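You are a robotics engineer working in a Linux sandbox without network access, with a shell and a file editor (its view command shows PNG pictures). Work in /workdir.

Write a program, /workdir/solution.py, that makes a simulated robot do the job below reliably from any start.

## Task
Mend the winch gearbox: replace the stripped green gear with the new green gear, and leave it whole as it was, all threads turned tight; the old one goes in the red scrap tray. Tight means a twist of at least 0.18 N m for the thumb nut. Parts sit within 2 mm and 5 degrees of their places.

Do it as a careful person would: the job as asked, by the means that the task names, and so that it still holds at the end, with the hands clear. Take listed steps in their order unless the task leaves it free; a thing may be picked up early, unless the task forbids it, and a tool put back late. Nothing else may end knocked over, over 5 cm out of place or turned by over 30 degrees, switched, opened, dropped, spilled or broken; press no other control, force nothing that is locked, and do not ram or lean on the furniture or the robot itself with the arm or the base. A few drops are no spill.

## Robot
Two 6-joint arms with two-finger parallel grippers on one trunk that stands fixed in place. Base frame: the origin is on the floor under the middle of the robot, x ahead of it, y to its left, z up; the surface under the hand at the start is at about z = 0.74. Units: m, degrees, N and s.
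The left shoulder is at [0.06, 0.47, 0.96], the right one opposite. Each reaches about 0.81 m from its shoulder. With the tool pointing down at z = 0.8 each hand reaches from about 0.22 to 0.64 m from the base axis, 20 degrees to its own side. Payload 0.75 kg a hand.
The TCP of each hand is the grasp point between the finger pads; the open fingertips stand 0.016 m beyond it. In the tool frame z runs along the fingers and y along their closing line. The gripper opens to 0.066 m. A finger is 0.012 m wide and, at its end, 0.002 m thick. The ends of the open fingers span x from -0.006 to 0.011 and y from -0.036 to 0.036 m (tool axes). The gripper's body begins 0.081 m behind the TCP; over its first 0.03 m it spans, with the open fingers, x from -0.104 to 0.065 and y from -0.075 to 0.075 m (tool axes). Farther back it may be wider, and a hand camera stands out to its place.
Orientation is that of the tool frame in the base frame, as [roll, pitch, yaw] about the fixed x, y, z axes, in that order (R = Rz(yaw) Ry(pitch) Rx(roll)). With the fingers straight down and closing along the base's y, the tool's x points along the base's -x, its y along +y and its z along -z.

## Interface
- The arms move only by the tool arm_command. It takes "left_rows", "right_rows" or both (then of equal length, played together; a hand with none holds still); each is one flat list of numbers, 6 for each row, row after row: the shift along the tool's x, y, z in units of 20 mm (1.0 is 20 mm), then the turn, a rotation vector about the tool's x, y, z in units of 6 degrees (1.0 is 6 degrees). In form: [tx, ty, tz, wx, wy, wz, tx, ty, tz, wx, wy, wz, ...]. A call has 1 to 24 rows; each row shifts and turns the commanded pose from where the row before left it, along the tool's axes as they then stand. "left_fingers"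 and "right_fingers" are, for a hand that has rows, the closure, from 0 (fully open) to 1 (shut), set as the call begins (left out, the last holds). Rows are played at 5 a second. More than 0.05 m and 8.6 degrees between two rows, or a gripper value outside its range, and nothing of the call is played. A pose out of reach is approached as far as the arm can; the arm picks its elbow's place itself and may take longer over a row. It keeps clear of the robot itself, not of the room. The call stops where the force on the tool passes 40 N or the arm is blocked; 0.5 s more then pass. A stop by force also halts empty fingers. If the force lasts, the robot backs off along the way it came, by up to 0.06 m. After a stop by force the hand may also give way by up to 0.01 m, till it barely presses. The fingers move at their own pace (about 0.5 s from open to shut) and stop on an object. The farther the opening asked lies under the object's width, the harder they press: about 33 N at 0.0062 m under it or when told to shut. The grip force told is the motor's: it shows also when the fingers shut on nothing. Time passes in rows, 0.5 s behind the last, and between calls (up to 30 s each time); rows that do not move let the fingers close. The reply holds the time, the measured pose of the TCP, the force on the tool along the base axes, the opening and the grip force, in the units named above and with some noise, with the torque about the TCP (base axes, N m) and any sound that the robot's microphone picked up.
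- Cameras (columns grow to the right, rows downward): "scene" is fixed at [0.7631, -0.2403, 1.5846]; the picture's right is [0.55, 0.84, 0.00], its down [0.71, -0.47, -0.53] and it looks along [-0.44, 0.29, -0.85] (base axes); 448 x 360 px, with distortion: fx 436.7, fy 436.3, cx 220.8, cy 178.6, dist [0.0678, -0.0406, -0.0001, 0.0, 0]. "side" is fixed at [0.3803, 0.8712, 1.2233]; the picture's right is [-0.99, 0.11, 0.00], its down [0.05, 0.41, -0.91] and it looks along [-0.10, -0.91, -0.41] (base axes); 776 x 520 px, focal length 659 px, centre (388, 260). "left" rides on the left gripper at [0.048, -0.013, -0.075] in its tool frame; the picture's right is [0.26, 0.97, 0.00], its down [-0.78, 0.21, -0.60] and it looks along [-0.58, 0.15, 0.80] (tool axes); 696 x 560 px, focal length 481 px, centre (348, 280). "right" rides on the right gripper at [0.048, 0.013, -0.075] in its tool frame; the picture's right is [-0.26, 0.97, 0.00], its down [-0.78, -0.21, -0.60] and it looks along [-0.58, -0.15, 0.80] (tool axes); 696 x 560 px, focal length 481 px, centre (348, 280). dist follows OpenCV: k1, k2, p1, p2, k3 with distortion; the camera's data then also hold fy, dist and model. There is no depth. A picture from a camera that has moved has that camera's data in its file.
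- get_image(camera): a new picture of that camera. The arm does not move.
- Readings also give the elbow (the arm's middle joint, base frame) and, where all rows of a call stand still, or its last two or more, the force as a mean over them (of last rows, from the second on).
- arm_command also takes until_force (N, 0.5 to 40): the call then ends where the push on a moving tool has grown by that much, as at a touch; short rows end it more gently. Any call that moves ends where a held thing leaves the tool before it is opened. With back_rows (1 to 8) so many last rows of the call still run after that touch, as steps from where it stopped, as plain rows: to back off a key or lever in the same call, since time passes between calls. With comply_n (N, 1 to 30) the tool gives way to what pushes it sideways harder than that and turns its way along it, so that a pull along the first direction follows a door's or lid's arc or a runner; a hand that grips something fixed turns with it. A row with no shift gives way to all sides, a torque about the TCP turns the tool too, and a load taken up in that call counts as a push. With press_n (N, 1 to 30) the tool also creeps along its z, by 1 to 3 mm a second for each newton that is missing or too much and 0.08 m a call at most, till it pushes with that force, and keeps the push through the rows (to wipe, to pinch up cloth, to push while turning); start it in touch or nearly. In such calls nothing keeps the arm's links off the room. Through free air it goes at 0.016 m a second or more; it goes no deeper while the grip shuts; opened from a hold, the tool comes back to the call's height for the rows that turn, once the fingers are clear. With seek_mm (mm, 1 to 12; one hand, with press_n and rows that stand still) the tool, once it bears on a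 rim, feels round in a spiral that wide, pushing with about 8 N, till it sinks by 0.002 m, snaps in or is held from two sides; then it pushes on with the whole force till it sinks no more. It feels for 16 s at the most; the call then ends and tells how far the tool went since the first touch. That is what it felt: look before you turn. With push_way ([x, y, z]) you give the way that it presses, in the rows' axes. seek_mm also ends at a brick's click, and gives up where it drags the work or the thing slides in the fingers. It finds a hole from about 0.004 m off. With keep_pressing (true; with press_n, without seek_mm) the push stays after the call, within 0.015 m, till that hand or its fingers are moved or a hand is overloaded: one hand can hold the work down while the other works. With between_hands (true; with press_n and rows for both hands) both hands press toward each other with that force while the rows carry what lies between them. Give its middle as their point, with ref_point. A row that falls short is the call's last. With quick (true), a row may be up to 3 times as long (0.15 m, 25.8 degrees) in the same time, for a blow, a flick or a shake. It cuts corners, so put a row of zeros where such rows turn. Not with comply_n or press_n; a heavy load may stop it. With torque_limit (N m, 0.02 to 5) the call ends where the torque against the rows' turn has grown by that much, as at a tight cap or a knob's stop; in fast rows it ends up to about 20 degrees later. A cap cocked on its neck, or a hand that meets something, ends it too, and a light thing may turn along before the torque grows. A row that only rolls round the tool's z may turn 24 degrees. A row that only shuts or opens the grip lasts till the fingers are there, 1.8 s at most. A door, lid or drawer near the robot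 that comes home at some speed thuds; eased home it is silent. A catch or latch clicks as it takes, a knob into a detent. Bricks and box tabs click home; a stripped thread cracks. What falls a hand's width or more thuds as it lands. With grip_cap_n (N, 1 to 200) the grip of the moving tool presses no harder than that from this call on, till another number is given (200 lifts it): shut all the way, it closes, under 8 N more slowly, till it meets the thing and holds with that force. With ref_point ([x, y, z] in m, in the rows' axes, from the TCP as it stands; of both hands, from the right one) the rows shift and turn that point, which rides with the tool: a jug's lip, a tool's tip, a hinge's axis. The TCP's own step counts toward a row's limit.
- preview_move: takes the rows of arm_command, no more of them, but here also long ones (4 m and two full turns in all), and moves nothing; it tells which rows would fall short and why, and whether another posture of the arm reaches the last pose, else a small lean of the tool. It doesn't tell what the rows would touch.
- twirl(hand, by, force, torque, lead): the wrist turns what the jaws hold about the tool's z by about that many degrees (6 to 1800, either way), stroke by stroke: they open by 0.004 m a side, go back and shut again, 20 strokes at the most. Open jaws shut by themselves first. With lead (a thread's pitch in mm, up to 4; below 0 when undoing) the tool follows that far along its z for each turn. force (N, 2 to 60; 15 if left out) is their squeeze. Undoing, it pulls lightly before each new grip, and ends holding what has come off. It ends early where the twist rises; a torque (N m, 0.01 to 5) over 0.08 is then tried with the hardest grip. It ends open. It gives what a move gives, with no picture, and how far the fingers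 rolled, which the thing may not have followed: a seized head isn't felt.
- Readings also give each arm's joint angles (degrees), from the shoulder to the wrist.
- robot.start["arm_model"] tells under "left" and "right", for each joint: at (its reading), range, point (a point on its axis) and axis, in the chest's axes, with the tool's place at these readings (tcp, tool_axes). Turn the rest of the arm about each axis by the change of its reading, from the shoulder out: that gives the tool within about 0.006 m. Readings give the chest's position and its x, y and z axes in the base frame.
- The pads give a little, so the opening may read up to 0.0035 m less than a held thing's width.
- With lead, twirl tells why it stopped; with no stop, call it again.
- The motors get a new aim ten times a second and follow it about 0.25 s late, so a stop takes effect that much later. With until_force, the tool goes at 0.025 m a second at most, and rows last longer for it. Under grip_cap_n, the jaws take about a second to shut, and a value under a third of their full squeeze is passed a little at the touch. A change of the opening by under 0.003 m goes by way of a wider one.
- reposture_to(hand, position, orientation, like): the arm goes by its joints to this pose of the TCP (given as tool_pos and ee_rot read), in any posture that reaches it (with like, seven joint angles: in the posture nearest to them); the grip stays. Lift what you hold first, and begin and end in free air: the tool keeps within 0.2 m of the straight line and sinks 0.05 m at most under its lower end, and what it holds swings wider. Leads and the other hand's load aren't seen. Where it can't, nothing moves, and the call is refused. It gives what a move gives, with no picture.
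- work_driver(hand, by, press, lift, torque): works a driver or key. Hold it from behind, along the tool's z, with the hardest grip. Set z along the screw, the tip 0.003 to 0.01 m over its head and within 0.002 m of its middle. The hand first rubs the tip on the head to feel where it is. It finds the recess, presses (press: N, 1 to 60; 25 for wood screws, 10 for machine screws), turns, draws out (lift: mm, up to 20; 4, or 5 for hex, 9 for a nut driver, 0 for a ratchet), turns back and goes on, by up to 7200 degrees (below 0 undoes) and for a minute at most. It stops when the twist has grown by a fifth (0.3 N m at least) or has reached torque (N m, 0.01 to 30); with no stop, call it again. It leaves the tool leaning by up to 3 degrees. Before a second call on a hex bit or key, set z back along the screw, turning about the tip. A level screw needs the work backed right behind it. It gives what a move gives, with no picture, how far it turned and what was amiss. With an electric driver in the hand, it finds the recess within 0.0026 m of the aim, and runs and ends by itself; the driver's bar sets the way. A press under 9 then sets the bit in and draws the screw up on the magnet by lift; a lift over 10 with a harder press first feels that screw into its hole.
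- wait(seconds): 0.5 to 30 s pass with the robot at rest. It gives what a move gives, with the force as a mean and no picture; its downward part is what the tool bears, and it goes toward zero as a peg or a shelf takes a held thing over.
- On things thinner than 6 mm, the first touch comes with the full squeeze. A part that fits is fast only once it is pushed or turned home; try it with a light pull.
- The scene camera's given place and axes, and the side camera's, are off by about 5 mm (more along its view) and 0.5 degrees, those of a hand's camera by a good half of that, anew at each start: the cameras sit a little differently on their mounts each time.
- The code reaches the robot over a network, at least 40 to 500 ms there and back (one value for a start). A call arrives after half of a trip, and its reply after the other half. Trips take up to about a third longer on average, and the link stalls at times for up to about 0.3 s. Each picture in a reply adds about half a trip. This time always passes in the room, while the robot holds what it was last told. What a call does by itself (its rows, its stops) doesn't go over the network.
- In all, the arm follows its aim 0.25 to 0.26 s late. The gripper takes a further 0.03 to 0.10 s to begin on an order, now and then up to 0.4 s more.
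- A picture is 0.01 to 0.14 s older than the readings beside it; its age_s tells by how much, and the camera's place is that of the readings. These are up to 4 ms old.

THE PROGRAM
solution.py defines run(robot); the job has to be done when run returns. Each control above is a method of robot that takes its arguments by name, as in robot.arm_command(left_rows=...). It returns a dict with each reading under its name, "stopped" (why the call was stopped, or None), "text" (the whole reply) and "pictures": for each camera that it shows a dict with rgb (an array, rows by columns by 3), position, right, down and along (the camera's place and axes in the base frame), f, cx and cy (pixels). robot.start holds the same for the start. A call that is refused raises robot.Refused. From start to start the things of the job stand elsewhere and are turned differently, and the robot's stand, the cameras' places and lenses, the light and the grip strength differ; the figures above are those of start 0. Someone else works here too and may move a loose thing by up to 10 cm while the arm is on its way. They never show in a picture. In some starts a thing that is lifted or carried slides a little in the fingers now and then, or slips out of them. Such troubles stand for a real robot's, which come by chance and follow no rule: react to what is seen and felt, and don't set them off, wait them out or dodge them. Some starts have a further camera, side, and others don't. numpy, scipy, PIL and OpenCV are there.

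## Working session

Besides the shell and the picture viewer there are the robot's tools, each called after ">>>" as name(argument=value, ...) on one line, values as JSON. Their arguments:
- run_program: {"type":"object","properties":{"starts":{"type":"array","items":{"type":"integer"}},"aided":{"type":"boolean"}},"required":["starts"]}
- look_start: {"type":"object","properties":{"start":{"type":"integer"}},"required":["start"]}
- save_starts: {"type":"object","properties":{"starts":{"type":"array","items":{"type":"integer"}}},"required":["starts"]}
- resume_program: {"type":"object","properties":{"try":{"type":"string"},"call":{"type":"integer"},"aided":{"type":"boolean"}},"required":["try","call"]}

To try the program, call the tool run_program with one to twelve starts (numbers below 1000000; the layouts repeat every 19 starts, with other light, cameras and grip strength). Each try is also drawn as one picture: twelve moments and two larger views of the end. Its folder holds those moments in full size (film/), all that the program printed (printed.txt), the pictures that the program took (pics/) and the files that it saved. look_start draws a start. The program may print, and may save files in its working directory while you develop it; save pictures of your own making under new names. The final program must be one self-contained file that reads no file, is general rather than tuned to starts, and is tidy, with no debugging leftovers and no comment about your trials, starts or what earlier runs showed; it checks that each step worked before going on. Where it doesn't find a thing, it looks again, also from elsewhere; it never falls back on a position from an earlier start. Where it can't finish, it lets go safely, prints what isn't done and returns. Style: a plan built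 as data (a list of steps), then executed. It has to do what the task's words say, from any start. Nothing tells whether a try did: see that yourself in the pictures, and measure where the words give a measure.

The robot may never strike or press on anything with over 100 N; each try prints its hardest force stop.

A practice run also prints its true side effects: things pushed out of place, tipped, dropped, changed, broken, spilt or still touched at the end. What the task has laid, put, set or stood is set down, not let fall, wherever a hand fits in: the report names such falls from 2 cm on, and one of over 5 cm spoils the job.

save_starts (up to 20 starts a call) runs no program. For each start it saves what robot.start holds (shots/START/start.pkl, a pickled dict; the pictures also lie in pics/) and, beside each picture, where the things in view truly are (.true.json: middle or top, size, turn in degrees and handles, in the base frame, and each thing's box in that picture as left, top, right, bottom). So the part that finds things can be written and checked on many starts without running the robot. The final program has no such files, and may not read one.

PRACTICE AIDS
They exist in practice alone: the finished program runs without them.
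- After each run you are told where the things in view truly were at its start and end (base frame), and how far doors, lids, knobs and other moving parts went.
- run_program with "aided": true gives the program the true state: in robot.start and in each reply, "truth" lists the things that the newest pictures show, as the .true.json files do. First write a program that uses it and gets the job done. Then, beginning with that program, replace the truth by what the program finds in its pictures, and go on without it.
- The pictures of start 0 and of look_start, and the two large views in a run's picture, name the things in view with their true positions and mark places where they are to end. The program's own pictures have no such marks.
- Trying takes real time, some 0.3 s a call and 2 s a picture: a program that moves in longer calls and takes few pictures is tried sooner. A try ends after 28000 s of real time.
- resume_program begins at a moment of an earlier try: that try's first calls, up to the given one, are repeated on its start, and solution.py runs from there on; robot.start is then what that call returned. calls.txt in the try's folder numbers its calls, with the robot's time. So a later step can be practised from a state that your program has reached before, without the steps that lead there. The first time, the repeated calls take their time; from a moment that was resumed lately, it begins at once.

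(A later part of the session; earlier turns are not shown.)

```bash
cd /workdir; ls; ls src dev runs | head -150; wc -l src/*
```

```text
dev
pics
runs
shots
solution.py
src
start0
dev:
L.sh
T.sh
a1.py
a2.py
a3.py
a4.py
a5.py
a6.py
a7.py
a8.py
a9.py
build.sh
calls.py
common.py
crop.py
debug.py
draw.py
e2.py
ed.py
ev.py
exp_head.py
f1.py
fits.pkl
g.pkl
g1.py
g2.py
kin.py
leads.pkl
lib.py
list.py
m.png
m.py
m1.png
mont.py
plot.py
proto.py
proto2.py
q1.py
q10.py
q2.py
q3.py
q4.py
q5.py
q6.py
q7.py
q8.py
q9.py
r1.py
r2.py
r3.py
r4.py
r5.py
r6.py
r7.py
r8.py
r9.py
reach.py
replay.py
sol
src_v1
src_v2
src_v3
src_v4
t1.py
t2.py
t3.py
t4.py
t5.py
t6.py
v0.py
x1.py
x2.py
x3.py
x4.py
x5.py
x6.py
x7.py
x8.py
x9.py
y1.py
y2.py
y3.py

runs:
002_start12
003_start12
004_start13
004_start17
004_start3
005_start0
005_start3
006_start0
006_start3
007_start0
008_start0
009_start0
010_start0
011_start0
012_start0
013_start0
014_start0
015_start0
016_start0
017_start0
018_start0
019_start0
020_start0
022_start1
022_start14
022_start4
022_start5
023_start0
023_start12
023_start4
023_start7
024_start4
024_start7
024_start9
025_start9
026_start0
026_start12
026_start15
026_start4
026_start7
026_start9
027_start1
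027_start12
027_start15
027_start2
027_start3
027_start4
028_start10
028_start11
028_start13
028_start14
028_start16
028_start17
028_start18
028_start26
028_start28
028_start5
028_start6
028_start8

src:
10_base.py
20_shapes.py
30_vision.py
35_find.py
   122 src/10_base.py
   233 src/20_shapes.py
   291 src/30_vision.py
   165 src/35_find.py
   320 src/40_arm.py
   277 src/50_bench.py
   172 src/60_look.py
   378 src/70_work.py
    50 src/90_plan.py
  2008 total
```

```bash
cd /workdir; cat src/10_base.py src/20_shapes.py
```

```text
"""Mends the winch gearbox: swaps the stripped green gear for the new one.

Lengths are in mm and angles in degrees unless said otherwise; poses are 4 x 4 matrices.
The parts are found by fitting their known shapes to the hand cameras' pictures, and each
picture of the gearbox also calibrates the arm that took it.
"""
import copy
import itertools
from operator import itemgetter

import cv2
import numpy as np
from scipy.spatial.transform import Rotation

TABLE = 740.0
X, Y, UP = np.eye(3)
DEG = np.pi / 180
TIPS = np.array([0.0, 0.0, 16.0])       # the fingertips in the tool frame


class Trouble(Exception):
    """A step did not work."""


class Moved(Trouble):
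    """The gearbox is not where it was thought to be."""


# ---------------------------------------------------------------- poses

def rot(vector):
    return cv2.Rodrigues(np.asarray(vector, float))[0]


def rotvec(matrix):
    return Rotation.from_matrix(matrix).as_rotvec()


def frame(rotation=np.eye(3), at=(0, 0, 0)):
    pose = np.eye(4)
    pose[:3, :3], pose[:3, 3] = rotation, at
    return pose


def inv(pose):
    return frame(pose[:3, :3].T, -pose[:3, :3].T @ pose[:3, 3])


def apply(pose, points):
    return np.asarray(points, float) @ pose[:3, :3].T + pose[:3, 3]


def upright(at, yaw=0.0):
    return frame(rot(UP * yaw * DEG), at)


def shifted(pose, by):
    return frame(pose[:3, :3], pose[:3, 3] + by)


def twist(six, pivot):
    """The motion that turns about pivot by six[3:] (radians) and shifts by six[:3]."""
    turn = rot(six[3:])
    return frame(turn, pivot - turn @ pivot + six[:3])


def untwist(motion, pivot):
    return np.r_[apply(motion, pivot) - pivot, rotvec(motion[:3, :3])]


def turned(pose, vector, pivot):
    """The pose turned about pivot by a rotation vector in degrees."""
    return twist(np.r_[0, 0, 0, vector * DEG], pivot) @ pose


def unit(vector):
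    return vector / (np.linalg.norm(vector, axis=-1, keepdims=True) + 1e-12)


def heading(angle):
    return np.array([np.cos(angle * DEG), np.sin(angle * DEG), 0.0])


def azimuth(vector):
    return np.arctan2(vector[1], vector[0]) / DEG


def wrap(angle, period=360.0):
    return (angle + period / 2) % period - period / 2


def apart(a, b):
    """The level distance between two poses."""
    return np.linalg.norm((a - b)[:2, 3])


def tilt(pose, way=UP):
    return np.arccos(np.clip(pose[:3, 2] @ way, -1, 1)) / DEG


def levelled(pose):
    """The pose with its z set straight up by the shortest turn."""
    return turned(pose, unit(np.cross(pose[:3, 2], UP)) * tilt(pose), pose[:3, 3])


def hand_down(facing, lean=0.0):
    """Tool axes with the fingers down, the camera looking toward facing, and the tips leaning that way."""
    return rot(UP * facing * DEG) @ rot(-Y * lean * DEG) @ np.diag([-1.0, 1.0, -1.0])


def spread(shift, turn, axes=np.eye(3)):
    """Covariance of a twist from its deviations (mm, degrees) along the given axes."""
    both = np.kron(np.eye(2), axes)
    return both @ np.diag(np.r_[np.ones(3) * shift, np.ones(3) * turn * DEG] ** 2) @ both.T


def lever(offset):
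    """Carries a twist to a pivot that lies offset away."""
    carry = np.eye(6)
    carry[:3, 3:] = np.cross(np.eye(3), offset).T
    return carry


# ---------------------------------------------------------------- shapes

class Solid:
    """An upright prism, with points and outward normals round its outline."""
    hollow = False
    teeth = 0
    flanks = 0

    def __init__(self, centre, size, low, high, top=True, bottom=True):
        self.centre, self.size, self.low, self.high = np.array(centre, float), size, low, high
        self.top, self.bottom = top, bottom

    def span(self, points, eye):
        """The stretch of each ray from a point to the eye that lies between the end faces."""
        way = eye - points
        rise = np.where(np.abs(way[:, 2]) < 1e-9, 1e-9, way[:, 2])
        a, b = (self.low - points[:, 2]) / rise, (self.high - points[:, 2]) / rise
        return (np.maximum(np.minimum(a, b), 0), np.minimum(np.maximum(a, b), 1),
                points[:, :2] - self.centre, way[:, :2] + 1e-9)

    def edges(self, eye):
        """Rows of point, outward normal, tangent and weight for the edges that face the eye."""
        count = len(self.points)
        front = ((eye[:2] - self.points) * self.normals).sum(1) > 0
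        normals = np.c_[self.normals, np.zeros(count)]
        tangents = np.cross(UP, normals)
        rows = []
        for height, open_face, wanted in ((self.high, eye[2] > self.high, self.top),
                                          (self.low, eye[2] < self.low, self.bottom)):
            if self.hollow:
                weight = np.full(count, 1.0 * open_face)
            else:
                weight = np.where(front, 0.5, 1.0) if open_face else 1.0 * front
            rows.append(np.c_[self.points, np.full(count, height), normals, tangents, weight * wanted])
        away = eye[:2] - self.centre
        if self.flanks and np.linalg.norm(away) > 1.5 * self.size:
            for side in (-1, 1):
                normal = heading(azimuth(away) + side * np.arccos(self.size / np.linalg.norm(away)) / DEG)
                for share in (np.arange(self.flanks) + 0.5) / self.flanks:
                    height = self.low + share * (self.high - self.low)
                    rows.append(np.r_[self.centre + self.size * normal[:2], height, normal, UP, 1.0][None])
        return np.vstack(rows)

    def corners(self):
        return np.vstack([np.c_[self.points, np.full(len(self.points), z)] for z in (self.low, self.high)])


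class Round(Solid):
    def __init__(self, centre, radius, low, high, **edges):
        super().__init__(centre, radius, low, high, **edges)
        angles = np.linspace(0, 2 * np.pi, int(10 + 2.5 * radius), endpoint=False)
        self.normals = np.c_[np.cos(angles), np.sin(angles)]
        self.points = self.centre + radius * self.normals
        self.flanks = int((high - low) / 2.5)

    def gap(self, points):
        return np.linalg.norm(points[:, :2] - self.centre, axis=1) - self.size

    def hides(self, points, eye):
        first, last, start, way = self.span(points, eye)
        nearest = np.clip(-(start * way).sum(1) / (way * way).sum(1), first, last)
        return (last > first) & (np.linalg.norm(start + nearest[:, None] * way, axis=1) < self.size)


class Hole(Round):
    hollow = True

    def __init__(self, centre, radius, low, high):
        super().__init__(centre, radius, low - 0.3, high + 0.01)
        self.flanks = 0

    def hides(self, points, eye):
        return np.zeros(len(points), bool)


class Block(Solid):
    def __init__(self, centre, half, low, high, **edges):
        super().__init__(centre, np.array(half, float), low, high, **edges)
        points, normals = [], []
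        for normal in np.vstack([np.eye(2), -np.eye(2)]):
            along = np.abs(normal[::-1])
            reach = max(along @ self.size - 3, 0)
            for offset in np.linspace(-reach, reach, int(reach / 1.8) + 2):
                points.append(self.centre + normal * self.size + offset * along)
                normals.append(normal)
        self.points, self.normals = np.array(points), np.array(normals)

    def gap(self, points):
        return (np.abs(points[:, :2] - self.centre) - self.size).max(1)

    def hides(self, points, eye):
        first, last, start, way = self.span(points, eye)
        a, b = (-self.size - start) / way, (self.size - start) / way
        return np.maximum(first, np.minimum(a, b).max(1)) < np.minimum(last, np.maximum(a, b).min(1))


class Toothed(Round):
    """A spur gear; phase is the angle of a tooth."""
    PROFILES = {26: ((23.5, 1.8), (26.0, 1.42), (27.9, 0.55)), 10: ((7.7, 1.35), (9.8, 1.55), (11.8, 0.6))}

    def __init__(self, centre, teeth, low, high, phase, worn=(0, 0)):
        super().__init__(centre, self.PROFILES[teeth][-1][0], low, high)
        self.teeth, self.worn, self.flanks = teeth, worn, 0
        self.set_phase(phase)

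    def set_phase(self, phase):
        self.phase = phase
        radii, halves = np.array(self.PROFILES[self.teeth]).T
        radii, halves = np.r_[radii, radii[::-1]], np.r_[-halves, halves[::-1]]
        middles = wrap(phase + np.arange(self.teeth) * 360 / self.teeth)[:, None]
        left = np.where((self.worn[0] < middles) & (middles < self.worn[1]), 0.2, 1.0)
        self.angles = (middles * DEG + np.arcsin(halves / radii)).ravel()
        self.radii = (radii[0] + (radii - radii[0]) * left).ravel()
        outline = np.c_[np.cos(self.angles), np.sin(self.angles)] * self.radii[:, None]
        sides = np.roll(outline, -1, 0) - outline
        self.points = self.centre + outline + sides / 2
        self.normals = unit(np.c_[sides[:, 1], -sides[:, 0]])

    def hides(self, points, eye):
        hit = super().hides(points, eye)
        if hit.any():
            first, last, start, way = self.span(points[hit], eye)
            shares = first[:, None] + (last - first)[:, None] * np.linspace(0, 1, 10)
            path = start[:, None] + shares[..., None] * way[:, None]
            rim = np.interp(np.arctan2(path[..., 1], path[..., 0]), self.angles, self.radii, period=2 * np.pi)
            hit[hit] = (np.linalg.norm(path, axis=2) < rim).any(1)
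        return hit


class Part:
    """A rigid thing whose origin is the middle of its underside.

    seat is its place in the gearbox and post the height of the axle or stud that it goes on. The fingers take it
    where it is width wide, bite deep. topples are the tilts at which it can lie when fallen over.
    place is its pose in the hand, in the gearbox or else in the room.
    """

    def __init__(self, name, solids, seat=None, post=0.0, width=0.0, bite=0.0, colour=None, topples=()):
        self.name, self.solids, self.post, self.width, self.bite, self.colour = name, solids, post, width, bite, colour
        self.topples, self.middle = topples, UP * (solids[0].low + solids[0].high) / 2
        self.corners = np.vstack([solid.corners() for solid in solids])
        self.height = self.corners[:, 2].max()
        self.length, self.radius = self.corners[:, :2].max(0)
        self.round = self.length < 2 * self.radius
        self.toothed = any(solid.teeth for solid in solids)
        self.worn = any(solid.teeth and solid.worn[0] < solid.worn[1] for solid in solids)
        self.yaws = range(0, 360, 15 if self.round else 180)
        self.seat = self.place = None if seat is None else frame(at=seat)
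        self.mounted, self.hand = seat is not None, None

    def grip(self, yaw, lean):
        """The tool's pose in the part's frame."""
        rotation, sine = hand_down(yaw, lean), np.sin(lean * DEG)
        return frame(rotation, UP * (self.height - self.bite + 3 * sine) - rotation @ (TIPS + 8 * sine * X))

    def width_in(self, grip):
        """How wide the part is between the fingers: taken from the side, it is held by its rim."""
        return 2 * self.radius if tilt(grip, -UP) > 65 else self.width

    def tipped(self, lean):
        """The held part's pose over the floor's origin, as upright as a hand that leans so far can hold it."""
        way = inv(self.place)[:3, 2]
        pose = frame(rot(unit(np.cross(UP, way)) * max(tilt(self.place, -UP) - lean, 0) * DEG))
        return shifted(pose, -UP * min(self.lowest(pose), 0))

    def lowest(self, pose):
        return apply(pose, self.corners)[:, 2].min()

    def gap(self, points):
        """How far points of the part's frame stay above or beside it."""
        return np.min([np.maximum(s.gap(points), points[:, 2] - s.high) for s in self.solids if not s.hollow], 0)


def make_parts():
    """The gearbox as it stands at first, and what is round it; x runs along the bar toward the drum."""
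    mid, axle_top, stud_top, mesh = (0, 0), 83.4, 93.3, 180 / 26

    def pin(x, radius, low, high):
        return [Round((x, 0), radius, low, high - 0.8, top=False, bottom=False),
                Round((x, 0), radius - 0.5, high - 0.8, high, bottom=False)]

    def green(name, worn):
        solids = [Toothed(mid, 26, 0.5, 8, mesh, worn), Toothed(mid, 10, 8, 16.8, 0),
                  Round(mid, 6.5, 16.8, 34), Hole(mid, 3.1, 0, 34)]
        return Part(name, solids, (18, 0, 43), axle_top, 13, 12, "green", (130,))

    def nut(name, x):
        solids = [Round(mid, 13.63, 0.3, 12.4), Hole(mid, 4.4, 0, 12.4)]
        return Part(name, solids, (x, 0, 86), stud_top, 27, 7.3, "black", (90,))

    case = [Block(mid, (114.5, 39.6), 6, 30.5, bottom=False),
            Toothed((-18, 0), 26, 34.5, 42, mesh), Toothed((-18, 0), 10, 42, 50.8, 0),
            Round((-18, 0), 6.5, 50.8, 77), Toothed((-54, 0), 10, 35, 42, 0), Round((-54, 0), 3, 42, 44)]
    for end in (-1, 1):
        case += [Round((100 * end, 0), 7.5, 30.5, 78.2)] + pin(100 * end, 3.5, 78.2, stud_top)
        case += [Round((104.5 * end, 29.8 * side), 3.1, 30.5, 33.3, bottom=False) for side in (-1, 1)]
    for x, shoulder in ((18, 43.4), (54, 52.3)):
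        case += [Round((x, 0), 6.2, 30.5, shoulder)] + pin(x, 2.6, shoulder, axle_top)
    case += pin(-18, 2.6, 77, axle_top)
    drum = [Toothed(mid, 26, 0.5, 8, mesh), Round(mid, 13.9, 8, 23, top=False),
            Round(mid, 15, 23, 25), Hole(mid, 3.1, 0, 25)]
    bar = [Block(mid, (112, 10.05), 0.3, 8)] + [Hole((x, 0), 3.3, 0, 8) for x in (-54, -18, 18, 54)]
    bar += [Hole((x, 0), 3.95, 0, 8) for x in (-100, 100)]
    walls = [Block(58 * way, 60 - 58 * np.abs(way), 0, 30) for way in np.vstack([np.eye(2), -np.eye(2)])]
    parts = {part.name: part for part in (
        Part("case", case, (0, 0, 0)), nut("drum-end nut", 100), nut("motor-end nut", -100),
        Part("bridge bar", bar, (0, 0, 78), stud_top, 20, 6.5),
        Part("drum gear", drum, (54, 0, 52), axle_top, 28, 11, "blue", (127, 180)),
        green("stripped gear", (-150, -45)), green("new gear", (0, 0)),
        Part("scrap tray", walls, colour="red"), Part("robot's stand", [Block(mid, (182, 570), 0, 102)]))}
    parts["new gear"].mounted, parts["new gear"].place = False, None
    parts["robot's stand"].place = frame(at=UP * TABLE)
    return parts


def finger_corners(side, opening):
    """Corners of a finger in the tool frame, at its tip and 46 mm behind: inner -x, inner +x, outer +x, outer -x."""
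    tip = [(-1.6, 0, 16), (8.3, 0, 16), (8.3, 2.05, 16), (-1.6, 2.05, 16)]
    root = [(-18.2, 4.5, -30), (17.5, 4.5, -30), (17.5, 22.05, -30), (-18.2, 22.05, -30)]
    return (np.array([tip, root]) + Y * opening / 2) * (1, side, 1)


def hand_points(opening):
    """Points on the fingers and under the gripper's body and camera, in the tool frame."""
    points = [(x, y, -81) for x in np.linspace(-104, 65, 8) for y in np.linspace(-75, 75, 7)]
    points += [(x, y, -62) for x in (30, 50, 70) for y in (-35, -12, 12, 35)]
    for side in (-1, 1):
        tip, root = finger_corners(side, opening)
        for share in np.linspace(0, 1.5, 7):
            corners = tip + share * (root - tip)
            points += [*corners, *(corners + np.roll(corners, 1, 0)) / 2]
    return np.array(points)
```

```bash
cd /workdir; cat src/30_vision.py src/35_find.py
```

```text
# ---------------------------------------------------------------- pictures

def edge_field(tones, valid):
    """The direction of the edges at each pixel, as the cosine and sine of twice its angle."""
    gx, gy = (cv2.Sobel(tones, -1, 1 - k, k) / 8 for k in (0, 1))
    xx, yy, xy = (gx * gx).sum(2), (gy * gy).sum(2), (gx * gy).sum(2)
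    return (np.dstack([xx - yy, 2 * xy]) * (valid / (xx + yy + 0.035 ** 2))[..., None]).astype(np.float32)


def edge_stencil(pixels, normals, size):
    """The like of edge_field for edge points of a shape."""
    stencil, cells = np.zeros((size[1], size[0], 2), np.float32), np.round(pixels).astype(int)
    np.add.at(stencil, (cells[:, 1], cells[:, 0]),
              np.c_[normals[:, 0] ** 2 - normals[:, 1] ** 2, 2 * normals[:, 0] * normals[:, 1]] / len(cells))
    return cv2.GaussianBlur(stencil, (0, 0), 0.8)


class View:
    """A picture with its camera's pose; free marks the pixels that the fingers do not cover."""
    HUES = {"red": (-22, 9), "orange": (10, 36), "green": (85, 168), "blue": (205, 245)}

    def __init__(self, picture):
        self.rgb = np.ascontiguousarray(picture["rgb"])
        self.height, self.width = self.rgb.shape[:2]
        self.focal = np.array([picture["f"], picture.get("fy", picture["f"])])
        self.middle = np.array([picture["cx"], picture["cy"]]) - 0.5
        self.dist = np.asarray(picture.get("dist", np.zeros(5)), float)
        axes = Rotation.from_matrix(np.c_[picture["right"], picture["down"], picture["along"]]).as_matrix()
        self.pose = frame(axes, 1000 * np.asarray(picture["position"]))
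        self.smooth = cv2.GaussianBlur(self.rgb.astype(np.float32), (0, 0), 0.9)
        mix = np.array([[1 / 3, 1 / 3, 1 / 3], [1.2, -1.2, 0], [-0.5, -0.5, 1]], np.float32)
        self.tones = cv2.transform(np.log(self.smooth + 18), mix)
        self.slopes = [cv2.Sobel(self.tones, -1, 1 - k, k) / 8 for k in (0, 1)]
        self.free = np.ones((self.height, self.width), np.uint8)
        self.field = None

    def pixels(self, points):
        """Pixels of points that are given in the camera's frame."""
        flat = points[..., :2] / np.maximum(points[..., 2:], 1.0)
        if self.dist.any():
            square = np.minimum((flat ** 2).sum(-1, keepdims=True), 1.0)
            flat = flat * (1 + square * (self.dist[0] + square * (self.dist[1] + square * self.dist[4])))
        return flat * self.focal + self.middle

    def on_plane(self, pixel, height):
        """The point at that height which the pixel shows."""
        way = self.pose[:3, :3] @ np.r_[(pixel - self.middle) / self.focal, 1]
        return self.pose[:3, 3] + way * (height - self.pose[2, 3]) / min(way[2], -0.05)

    def shows(self, pixels):
        cells = np.round(pixels).astype(int)
        inside = ((cells > 3) & (cells < (self.width - 4, self.height - 4))).all(-1)
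        inside[inside] = self.free[cells[inside][:, 1], cells[inside][:, 0]] > 0
        return inside

    def cover(self, points):
        """Marks the hull of these points of the camera's frame as not free."""
        hull = cv2.convexHull(np.clip(self.pixels(points), -4000, 4000).astype(np.int32))
        cv2.fillConvexPoly(self.free, hull, 0)

    def mask_fingers(self, tool_in_camera, opening):
        for side in (-1, 1):
            tip, root = finger_corners(side, opening)
            self.cover(apply(tool_in_camera, np.vstack([tip, root, root + 0.45 * (root - tip)])))
            knuckle = [(x, side * (opening / 2 + y), z) for x, z in ((-24, -35), (26, -37), (-24, -62), (29, -62))
                       for y in (7, 45)]
            self.cover(apply(tool_in_camera, knuckle))
        self.free = cv2.erode(self.free, np.ones((9, 9), np.uint8))

    def colour(self, name):
        """The pixels of that colour; black is what is much darker than the table."""
        if name == "black":
            grey = self.smooth.mean(2)
            laid, seen = self.from_above(grey, np.arange(300.0, 520, 8), np.arange(-600.0, 600, 8), TABLE)
            return (grey < 0.62 * np.percentile(laid[seen] if seen.any() else grey, 60)) & (self.free > 0)
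        hue, saturation, value = cv2.split(cv2.cvtColor(self.smooth / 255, cv2.COLOR_RGB2HSV))
        low, high = self.HUES[name]
        least = 0.28 if name == "green" else 0.45
        return ((hue - low) % 360 < high - low) & (saturation > least) & (value > 0.09) & (self.free > 0)

    def from_above(self, image, xs, ys, height):
        """The image laid out on a level grid (rows along x), and which cells the picture shows."""
        grid = np.stack(np.broadcast_arrays(xs[:, None], ys[None], height), -1)
        points = apply(inv(self.pose), grid)
        pixels = self.pixels(points)
        seen = self.shows(pixels) & (points[..., 2] > 20)
        return cv2.remap(image.astype(np.float32), pixels.astype(np.float32), None, cv2.INTER_LINEAR), seen

    def edge_strength(self, pixels, normals):
        """The slope across the wanted direction at rows of pixels, and how much it is an edge of that direction."""
        along_x, along_y = (cv2.remap(s, pixels.astype(np.float32), None, cv2.INTER_LINEAR) for s in self.slopes)
        a, b = normals[:, None, None, 0], normals[:, None, None, 1]
        across = np.linalg.norm(along_x * a + along_y * b, axis=2)
        aside = np.linalg.norm(along_x * b - along_y * a, axis=2)
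        return across, across ** 2 / (across ** 2 + 3 * aside ** 2 + 1e-9) * across / (across + 0.03)

    def find_edges(self, pixels, normals, reach):
        """How far along each normal the likeliest edge lies, and how clear it is."""
        step = 0.5 if reach < 2.4 else 1.0
        offsets = np.arange(-max(3, int(2.5 * reach)), max(3, int(2.5 * reach)) + 0.01, step)
        slope, clear = self.edge_strength(pixels[:, None] + offsets[:, None] * normals[:, None], normals)
        clear[:, [0, -1]] = 0
        clear[:, 1:-1] *= (slope[:, 1:-1] >= slope[:, :-2]) & (slope[:, 1:-1] > slope[:, 2:])
        best = np.clip((clear * np.exp(-0.5 * (offsets / reach) ** 2)).argmax(1), 1, len(offsets) - 2)
        row = np.arange(len(pixels))
        before, at, after = slope[row, best - 1], slope[row, best], slope[row, best + 1]
        fine = np.clip(0.5 * (before - after) / np.minimum(before - 2 * at + after, -1e-9), -1, 1)
        return offsets[best] + step * fine, clear[row, best]

    def best_shift(self, pixels, normals, reach):
        """The shift of at most reach pixels that lays these edges best on the picture's, and its score."""
        if self.field is None:
            self.field = edge_field(cv2.GaussianBlur(self.tones, (0, 0), 1.4)[::2, ::2], self.free[::2, ::2])
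        cells, half = np.round(pixels / 2).astype(int), int(reach / 2) + 1
        low, high = cells.min(0) - 2, cells.max(0) + 3
        move = np.array([[1.0, 0, half - low[0]], [0, 1.0, half - low[1]]])
        window = cv2.warpAffine(self.field, move, tuple(int(n) for n in high - low + 2 * half))
        match = cv2.matchTemplate(window, edge_stencil(cells - low, normals, high - low), cv2.TM_CCORR)
        _, score, _, corner = cv2.minMaxLoc(match)
        return 2.0 * (np.array(corner) - half), score


class Fit:
    """Lays the edges of parts on a picture by one rigid motion.

    group and others are lists of (part, pose in the camera's frame); the others only hide things.
    doubt is the covariance of the motion about pivot, in the camera's frame.
    """

    def __init__(self, view, group, others, pivot, doubt):
        self.view, self.group, self.others, self.pivot, self.doubt = view, group, others, pivot, doubt
        self.motion, self.score, self.count, self.information = np.eye(4), 0.0, 0, np.zeros((6, 6))

    def hidden(self, points, motion, skip=None):
        hit = np.zeros(len(points), bool)
        for part, pose in [(part, motion @ pose) for part, pose in self.group] + self.others:
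            back = inv(pose)
            local = apply(back, points)
            for solid in part.solids:
                if solid is not skip:
                    hit |= solid.hides(local, back[:3, 3])
        return hit

    def in_view(self, rows, pose, motion, skip=None):
        """Points, tangents and weights of these edge rows, and which of them can be seen."""
        points = apply(pose, rows[:, :3])
        seen = (rows[:, 9] > 0) & (points[:, 2] > 20) & self.view.shows(self.view.pixels(points))
        lifted = points[seen] + 0.25 * rows[seen, 3:6] @ pose[:3, :3].T - 0.1 * unit(points[seen])
        seen[seen] = ~self.hidden(lifted, motion, skip)
        return np.c_[points, rows[:, 6:9] @ pose[:3, :3].T, rows[:, 9]], seen

    def samples(self, motion, teeth=True):
        found = []
        for part, pose in self.group:
            pose = motion @ pose
            rows = np.vstack([s.edges(inv(pose)[:3, 3]) for s in part.solids if teeth or not s.teeth])
            rows, seen = self.in_view(rows, pose, motion)
            found.append(rows[seen])
        return np.vstack(found)

    def project(self, samples, motion=np.eye(4)):
        points = apply(motion, samples[:, :3])
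        pixels = self.view.pixels(points)
        along = unit(self.view.pixels(points + 0.1 * samples[:, 3:6] @ motion[:3, :3].T) - pixels)
        return points, pixels, np.c_[along[:, 1], -along[:, 0]]

    def sensitivity(self, points, directions):
        """Pixels moved along the directions for each unit of twist."""
        depth = points[:, 2:]
        shift = self.view.focal[0] * np.c_[directions, -(directions * points[:, :2] / depth).sum(1)] / depth
        return np.c_[shift, np.cross(points - self.pivot, shift)]

    def guesses(self, teeth):
        """The best few motions of a coarse search over the doubt."""
        samples = self.samples(self.motion, teeth)
        if len(samples) < 15:
            return []
        root = np.linalg.cholesky(self.doubt)
        flow = np.stack([self.sensitivity(samples[:, :3], np.tile(way, (len(samples), 1))) @ root for way in np.eye(2)])
        mean = flow.mean(1)
        slide = np.linalg.pinv(mean)
        rest = (flow @ (np.eye(6) - slide @ mean)).reshape(-1, 6) / np.sqrt(len(samples))
        _, sizes, modes = np.linalg.svd(rest, full_matrices=False)
        steps = [min(int(2.2 * size / 3.5 + 0.4), most) for size, most in zip(sizes, (4, 3, 1))]
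        reach = min(3 * np.linalg.norm(mean, 2) + 3, 130)
        found = []
        for place in itertools.product(*[np.linspace(-2, 2, 2 * n + 1) if n else [0] for n in steps]):
            six = np.array(place) @ modes[:3]
            _, pixels, normals = self.project(samples, twist(root @ six, self.pivot))
            shift, score = self.view.best_shift(pixels, normals, reach)
            six = six + slide @ shift
            found.append((score * np.exp(-0.01 * six @ six), twist(root @ six, self.pivot) @ self.motion))
        return [motion for _, motion in sorted(found, key=lambda item: -item[0])[:3]]

    def refine(self, motion, reaches=(3, 2.2, 1.6, 1.3, 1, 1), teeth=True):
        """Gives the score, the motion, the number of edge points and their information matrix."""
        prior = np.linalg.inv(self.doubt)
        for turn, reach in enumerate(reaches):
            if turn % 3 == 0:
                samples, base = self.samples(motion, teeth), inv(motion)
                if len(samples) < 15:
                    return 0.0, motion, 0, np.zeros((6, 6))
            points, pixels, normals = self.project(samples, motion @ base)
            offsets, clear = self.view.find_edges(pixels, normals, 1.3 * reach)
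            slopes, so_far, step = self.sensitivity(points, normals), untwist(motion, self.pivot), np.zeros(6)
            for _ in range(4):
                weights = clear ** 2 * samples[:, 6] / (1 + ((offsets - slopes @ step) / (0.8 * reach)) ** 2) ** 2
                information = (slopes.T * weights) @ slopes
                step = np.linalg.solve(information + prior, (slopes.T * weights) @ offsets - prior @ so_far)
            motion = twist(step, self.pivot) @ motion
        score = np.average(clear * np.exp(-0.5 * offsets ** 2), weights=samples[:, 6])
        return score, motion, len(samples), information

    def turn_teeth(self, motion):
        """Sets the phase of each toothed solid of the group to what the picture shows."""
        for part, pose in self.group:
            pose = motion @ pose
            for solid in (solid for solid in part.solids if solid.teeth):
                phases, rows, trial = solid.phase + np.arange(-6, 6) * 30 / solid.teeth, [], copy.copy(solid)
                for phase in phases:
                    trial.set_phase(phase)
                    rows.append(trial.edges(inv(pose)[:3, 3])[:len(trial.points)])
                samples, seen = self.in_view(np.vstack(rows), pose, motion, solid)
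                if seen.sum() < 14 * len(phases):
                    continue
                _, pixels, normals = self.project(samples[seen])
                offsets, clear = self.view.find_edges(pixels, normals, 1.5)
                scores = np.zeros(len(seen))
                scores[seen] = clear * np.exp(-0.5 * (offsets / 1.5) ** 2)
                scores = scores.reshape(len(phases), -1).sum(1) / (seen.reshape(len(phases), -1).sum(1) + 5)
                best = scores.argmax()
                before, at, after = scores[best - 1], scores[best], scores[(best + 1) % len(phases)]
                solid.set_phase(phases[best] + 0.5 * (before - after) / min(before - 2 * at + after, -1e-9)
                                * 30 / solid.teeth)

    def run(self, teeth=True):
        """Fits the group; with teeth false, the coarse search does not rely on the gears' phases."""
        def merit(result):
            six = untwist(result[1], self.pivot)
            return result[0] * np.exp(-0.004 * six @ np.linalg.solve(self.doubt, six))

        def with_teeth(motion, reaches=(2, 1.5, 1.2, 1, 1)):
            self.turn_teeth(motion)
            return self.refine(motion, reaches)

        tried = [self.refine(motion, teeth=teeth) for motion in [self.motion] + self.guesses(teeth)]
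        best = max(tried, key=merit)[1]
        if not teeth and any(part.toothed for part, _ in self.group):
            best = max((with_teeth(motion, (3, 2.2, 1.6, 1.3, 1, 1)) for motion in (best, self.motion)), key=merit)[1]
        self.score, self.motion, self.count, self.information = with_teeth(best)
        return self


def fit_fingers(view, tool_in_camera, opening):
    """The twist of the tool in its own frame that lays the fingers' outlines on the picture, with its information."""
    rows = []
    for side in (-1, 1):
        tip, root = finger_corners(side, opening)
        for a, b, out, shares in ((tip[0], tip[1], UP, np.linspace(0.15, 0.85, 12)),
                                  (tip[0], root[0], -X, np.linspace(0.04, 0.75, 24)),
                                  (tip[2], root[2], side * Y, np.linspace(0.04, 0.75, 24))):
            rows += [np.r_[a + share * (b - a), unit(b - a), out] for share in shares]
    rows, grey = np.array(rows), view.smooth.mean(2)
    prior, six = np.linalg.inv(spread(3.0, 0.3)), np.zeros(6)

    def pixels_at(motion, offset=0.0):
        return view.pixels(apply(tool_in_camera @ twist(motion, np.zeros(3)), rows[:, :3] + offset))

    for reach in (45, 32, 22, 14, 8, 5, 4):
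        pixels = pixels_at(six)
        along = unit(pixels_at(six, 0.1 * rows[:, 3:6]) - pixels)
        normals = np.c_[along[:, 1], -along[:, 0]]
        normals *= np.sign(((pixels_at(six, 0.1 * rows[:, 6:]) - pixels) * normals).sum(1))[:, None]
        offsets = np.arange(-reach, reach + 0.1, 0.5)
        path = (pixels[:, None] + offsets[:, None] * normals[:, None]).astype(np.float32)
        level = cv2.remap(grey, path, None, cv2.INTER_LINEAR, borderMode=cv2.BORDER_REPLICATE)
        rise = 2 * np.gradient(level, axis=1)
        peaks = (rise >= np.roll(rise, 1, 1)) & (rise > np.roll(rise, -1, 1))
        merit = peaks * rise / (np.maximum.accumulate(level, 1) + 10) * np.exp(-0.5 * (offsets / reach) ** 2)
        best, row = np.clip(merit.argmax(1), 1, len(offsets) - 2), np.arange(len(rows))
        before, at, after = rise[row, best - 1], rise[row, best], rise[row, best + 1]
        found = offsets[best] + np.clip(0.25 * (before - after) / np.minimum(before - 2 * at + after, -1e-9), -0.5, 0.5)
        slopes = np.array([((pixels_at(six + 1e-4 * way) - pixels) * normals).sum(1) / 1e-4 for way in np.eye(6)]).T
        step = np.zeros(6)
        for scale in (1.0, 0.5, 0.25, 0.2):
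            weights = (at > 2.5) * view.shows(pixels) / (1 + ((found - slopes @ step) / (scale * reach)) ** 2) ** 2
            information = (slopes.T * weights) @ slopes / 4
            step = np.linalg.solve(information + prior, (slopes.T * weights) @ found / 4 - prior @ six)
        six = six + step
    return six, information, weights.mean()

# ---------------------------------------------------------------- finding things anywhere in a picture

GRID_X, GRID_Y = np.arange(180.0, 700, 4), np.arange(-760.0, 760, 4)
GRID = np.stack(np.broadcast_arrays(GRID_X[:, None], GRID_Y[None], TABLE), -1)


def ring(x, radius, height, count=8):
    return [np.array([x, 0, height]) + radius * heading(angle) for angle in np.arange(count) * 360 / count]


def blobs(view, mask, height):
    """The patches of a mask, taken to lie at that height, as (middle, area in mm2), the largest first."""
    laid, seen = view.from_above(mask, GRID_X, GRID_Y, height)
    mask = cv2.morphologyEx(((laid > 0.4) & seen).astype(np.uint8), cv2.MORPH_CLOSE, np.ones((3, 3), np.uint8))
    _, _, sizes, middles = cv2.connectedComponentsWithStats(mask)
    found = [(np.array([GRID_X[0] + 4 * row, GRID_Y[0] + 4 * column, height]), 16.0 * size[4])
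             for size, (column, row) in zip(sizes[1:], middles[1:])]
    return sorted(found, key=lambda blob: -blob[1])


def best_place(view, probes, anchors, reach, yaws):
    """The upright pose near an anchor that suits the probes best, and its score.

    A probe is (image, points, weight): the image is read where the points fall, and is neutral where they are unseen.
    """
    def scores(places, yaws):
        total = np.zeros((len(yaws), len(places)))
        back = inv(view.pose)
        for image, points, weight in probes:
            turned = np.array([apply(upright((0, 0, 0), yaw), points) for yaw in yaws])
            pixels = view.pixels(apply(back, turned[:, None] + places[None, :, None]))
            cells = np.clip(np.round(pixels).astype(int), 0, (view.width - 1, view.height - 1))
            total += weight * np.where(view.shows(pixels), image[cells[..., 1], cells[..., 0]], 0.3).mean(2)
        return total

    best = (-np.inf, None)
    for anchor in anchors:
        place, around, span = np.r_[anchor[:2], TABLE], np.array(yaws, float), reach
        for turns in (np.arange(-6, 6.1, 1.5), np.arange(-2, 2.1, 0.5), None):
            steps = np.linspace(-span, span, 9)
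            places = place + np.array([(x, y, 0) for x in steps for y in steps])
            total = scores(places, around)
            row, column = np.unravel_index(total.argmax(), total.shape)
            place, yaw, span = places[column], around[row], span / 3
            around = None if turns is None else yaw + turns
        best = max(best, (total.max(), upright(place, yaw)), key=itemgetter(0))
    return best


def find_gearbox(view, parts):
    """The gearbox's pose by its coloured gears on the dark case, or None."""
    def soft(mask):
        return cv2.GaussianBlur(mask.astype(np.float32), (0, 0), 1.2)

    gears = [("orange", -18, 42)] + [(part.colour, part.seat[0, 3], part.seat[2, 3] + 8) for part in parts
                                     if part.mounted and part.colour and part.toothed]
    probes = [(soft(view.colour(colour)), ring(x + 18, 21, height) + ring(x + 18, 12, height), 2 / len(gears))
              for colour, x, height in gears]
    dark = soft(view.colour("black"))
    inside = [(x + 18, y, 30) for x in (-108, -90, -70, 90, 108) for y in (-33, -24, 24, 33)]
    outside = [(x + 18, y, 15) for x in (-105, -70, 0, 70, 105) for y in (-54, 54)]
    outside += [(x + 18, y, 15) for x in (-130, 130) for y in (-30, 0, 30)]
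    probes += [(dark, inside, 1.0), (dark, outside, -0.7)]
    anchors = [middle for middle, area in blobs(view, view.colour("orange"), TABLE + 48) if 150 < area < 6000][:6]
    score, pose = best_place(view, probes, anchors, 24, range(0, 360, 9))
    say("find gearbox", score)
    return pose @ frame(at=18 * X) if score > 0.8 else None


def find_tray(view):
    """The poses at which the red scrap tray may stand."""
    red = cv2.morphologyEx(view.colour("red").astype(np.uint8), cv2.MORPH_CLOSE, np.ones((5, 5), np.uint8))
    for outline in cv2.findContours(red, cv2.RETR_EXTERNAL, cv2.CHAIN_APPROX_SIMPLE)[0]:
        cv2.fillConvexPoly(red, cv2.convexHull(outline), 1)
    anchors = [middle for middle, area in blobs(view, red, TABLE + 15) if area > 3000][:3]
    red = cv2.GaussianBlur(red.astype(np.float32), (0, 0), 1.5)

    def square(half, height):
        return [apply(upright((0, 0, 0), yaw), (half, along, height))
                for yaw in range(0, 360, 90) for along in (-42, -21, 0, 21, 42)]

    probes = [(red, square(55, 29) + square(52, 3) + square(30, 4), 1.0), (red, square(68, 15) + square(76, 15), -1.0)]
    found = [best_place(view, probes, [anchor], 54, range(0, 90, 9)) for anchor in anchors]
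    say("find tray", [score for score, _ in found])
    return [pose for score, pose in found if score > 0.2]


def hull_of(pixels):
    """The convex hull of pixels, its area and its centroid."""
    hull = cv2.convexHull(pixels.astype(np.float32))
    moments = cv2.moments(hull)
    return hull, moments["m00"], np.array([moments["m10"], moments["m01"]]) / max(moments["m00"], 1e-6)


def dropped(view, part, pose, height=TABLE):
    """The pose moved along the line of sight until the part rests at that height."""
    way = apply(pose, part.middle) - view.pose[:3, 3]
    return shifted(pose, way * (height - part.lowest(pose)) / min(way[2], -1.0))


def find_round(view, part, box):
    """The poses at which the outline of a gear or a nut suits a patch of its colour, on the table or the gearbox."""
    def laid_on(patch, rotation, height):
        pose = dropped(view, part, frame(rotation, view.on_plane(patch[2], height + 10)), height)
        for _ in range(2):
            shape, size, centre = hull_of(view.pixels(apply(inv(view.pose) @ pose, part.corners)))
            pose = shifted(pose, view.on_plane(patch[2], height + 10) - view.on_plane(centre, height + 10))
        common = cv2.intersectConvexConvex(shape, patch[0])[0] if size else 0.0
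        return common / (size + patch[1] - common), pose

    mask = cv2.morphologyEx(view.colour(part.colour).astype(np.uint8), cv2.MORPH_OPEN, np.ones((3, 3), np.uint8))
    mask = cv2.morphologyEx(mask, cv2.MORPH_CLOSE, np.ones((7, 7), np.uint8))
    patches = [hull_of(line) for line in cv2.findContours(mask, cv2.RETR_LIST, cv2.CHAIN_APPROX_SIMPLE)[0]]
    toppled = [rot(heading(way) * lean * DEG) for lean in part.topples for way in range(0, 360, 15 if lean < 180 else 360)]
    poses = []
    for patch in (patch for patch in patches if patch[1] > 150 and view.on_plane(patch[2], TABLE)[0] < GRID_X[-1]):
        heights = [TABLE + 2] + [height for height in TABLE + np.array([35, 55, 80])
                                 if (np.abs(apply(inv(box), view.on_plane(patch[2], height))[:2]) < (125, 50)).all()]
        merit, pose = max((laid_on(patch, np.eye(3), height) for height in heights), key=itemgetter(0))
        if merit > 0.35:
            other = max((laid_on(patch, turn, height) for turn in toppled for height in heights), key=itemgetter(0))
            poses.append([pose] + [other[1]] * bool(other[0] > merit - 0.03))
    return poses


def find_bar(view, bar, height):
    """The few level poses at that height at which the outline of the bar's top suits the picture best."""
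    xs, ys = np.arange(100.0, 720, 2), np.arange(-800.0, 800, 2)
    tones, seen = view.from_above(view.tones, xs, ys, height + bar.height)
    top, left, rows, columns = np.array(cv2.boundingRect(seen.astype(np.uint8)))[[1, 0, 3, 2]]
    field = cv2.copyMakeBorder(edge_field(tones, seen)[top:top + rows, left:left + columns], *[60] * 4, 0)
    outline = np.vstack([np.c_[solid.points, solid.normals] for solid in bar.solids])
    found = []
    for yaw in np.arange(0, 180, 2.0):
        turn = rot(UP * yaw * DEG)[1::-1, :2]
        stencil = edge_stencil(outline[:, :2] @ turn.T / 2 + 60, outline[:, 2:] @ turn.T, (121, 121))
        _, score, _, (column, row) = cv2.minMaxLoc(cv2.matchTemplate(field, stencil, cv2.TM_CCORR))
        found.append((score, upright((xs[top + row], ys[left + column], height), yaw)))
    poses = []
    for _, pose in sorted(found, key=lambda item: -item[0]):
        if all(np.abs(apply(inv(other) @ pose, [(-60, 0, 0), (60, 0, 0)])[:, 1]).max() > 12 for other in poses):
            poses.append(pose)
    return poses[:3]


def find_table_edge(view, before):
    """Where the table ends toward the robot, given that it reaches at least to x = before."""
    xs = np.arange(max(before, 240.0), 224, -4)
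    tones, seen = view.from_above(view.tones, xs, GRID_Y, TABLE)
    steps = [np.linalg.norm(np.median(step[both], 0)) if both.any() else 1.0
             for step, both in zip(tones[2:] - tones[:-2], seen[2:] & seen[:-2])]
    return xs[np.argmax(np.array(steps) >= 0.7 * max(steps))]


def bare_table(view):
    """Which cells of the grid look like bare table, and which the picture shows at all."""
    tones, seen = view.from_above(cv2.GaussianBlur(view.tones, (0, 0), view.width / 500), GRID_X, GRID_Y, TABLE)
    seen = cv2.erode(seen.astype(np.uint8), np.ones((3, 3))) > 0
    strip = seen & (GRID[..., 0] > 300) & (GRID[..., 0] < 520)
    if not strip.any():
        return strip, strip
    off = tones - np.percentile(tones[strip], (60,), axis=0) * (1, 0, 0) - np.median(tones[strip], 0) * (0, 1, 1)
    slope = np.sqrt(sum(cv2.Sobel(tones, -1, 1 - k, k) ** 2 for k in (0, 1)).sum(2)) / 8
    return (off[..., 0] > -0.5) & (np.linalg.norm(off[..., 1:], axis=2) < 0.13) & (slope < 0.06), seen
```

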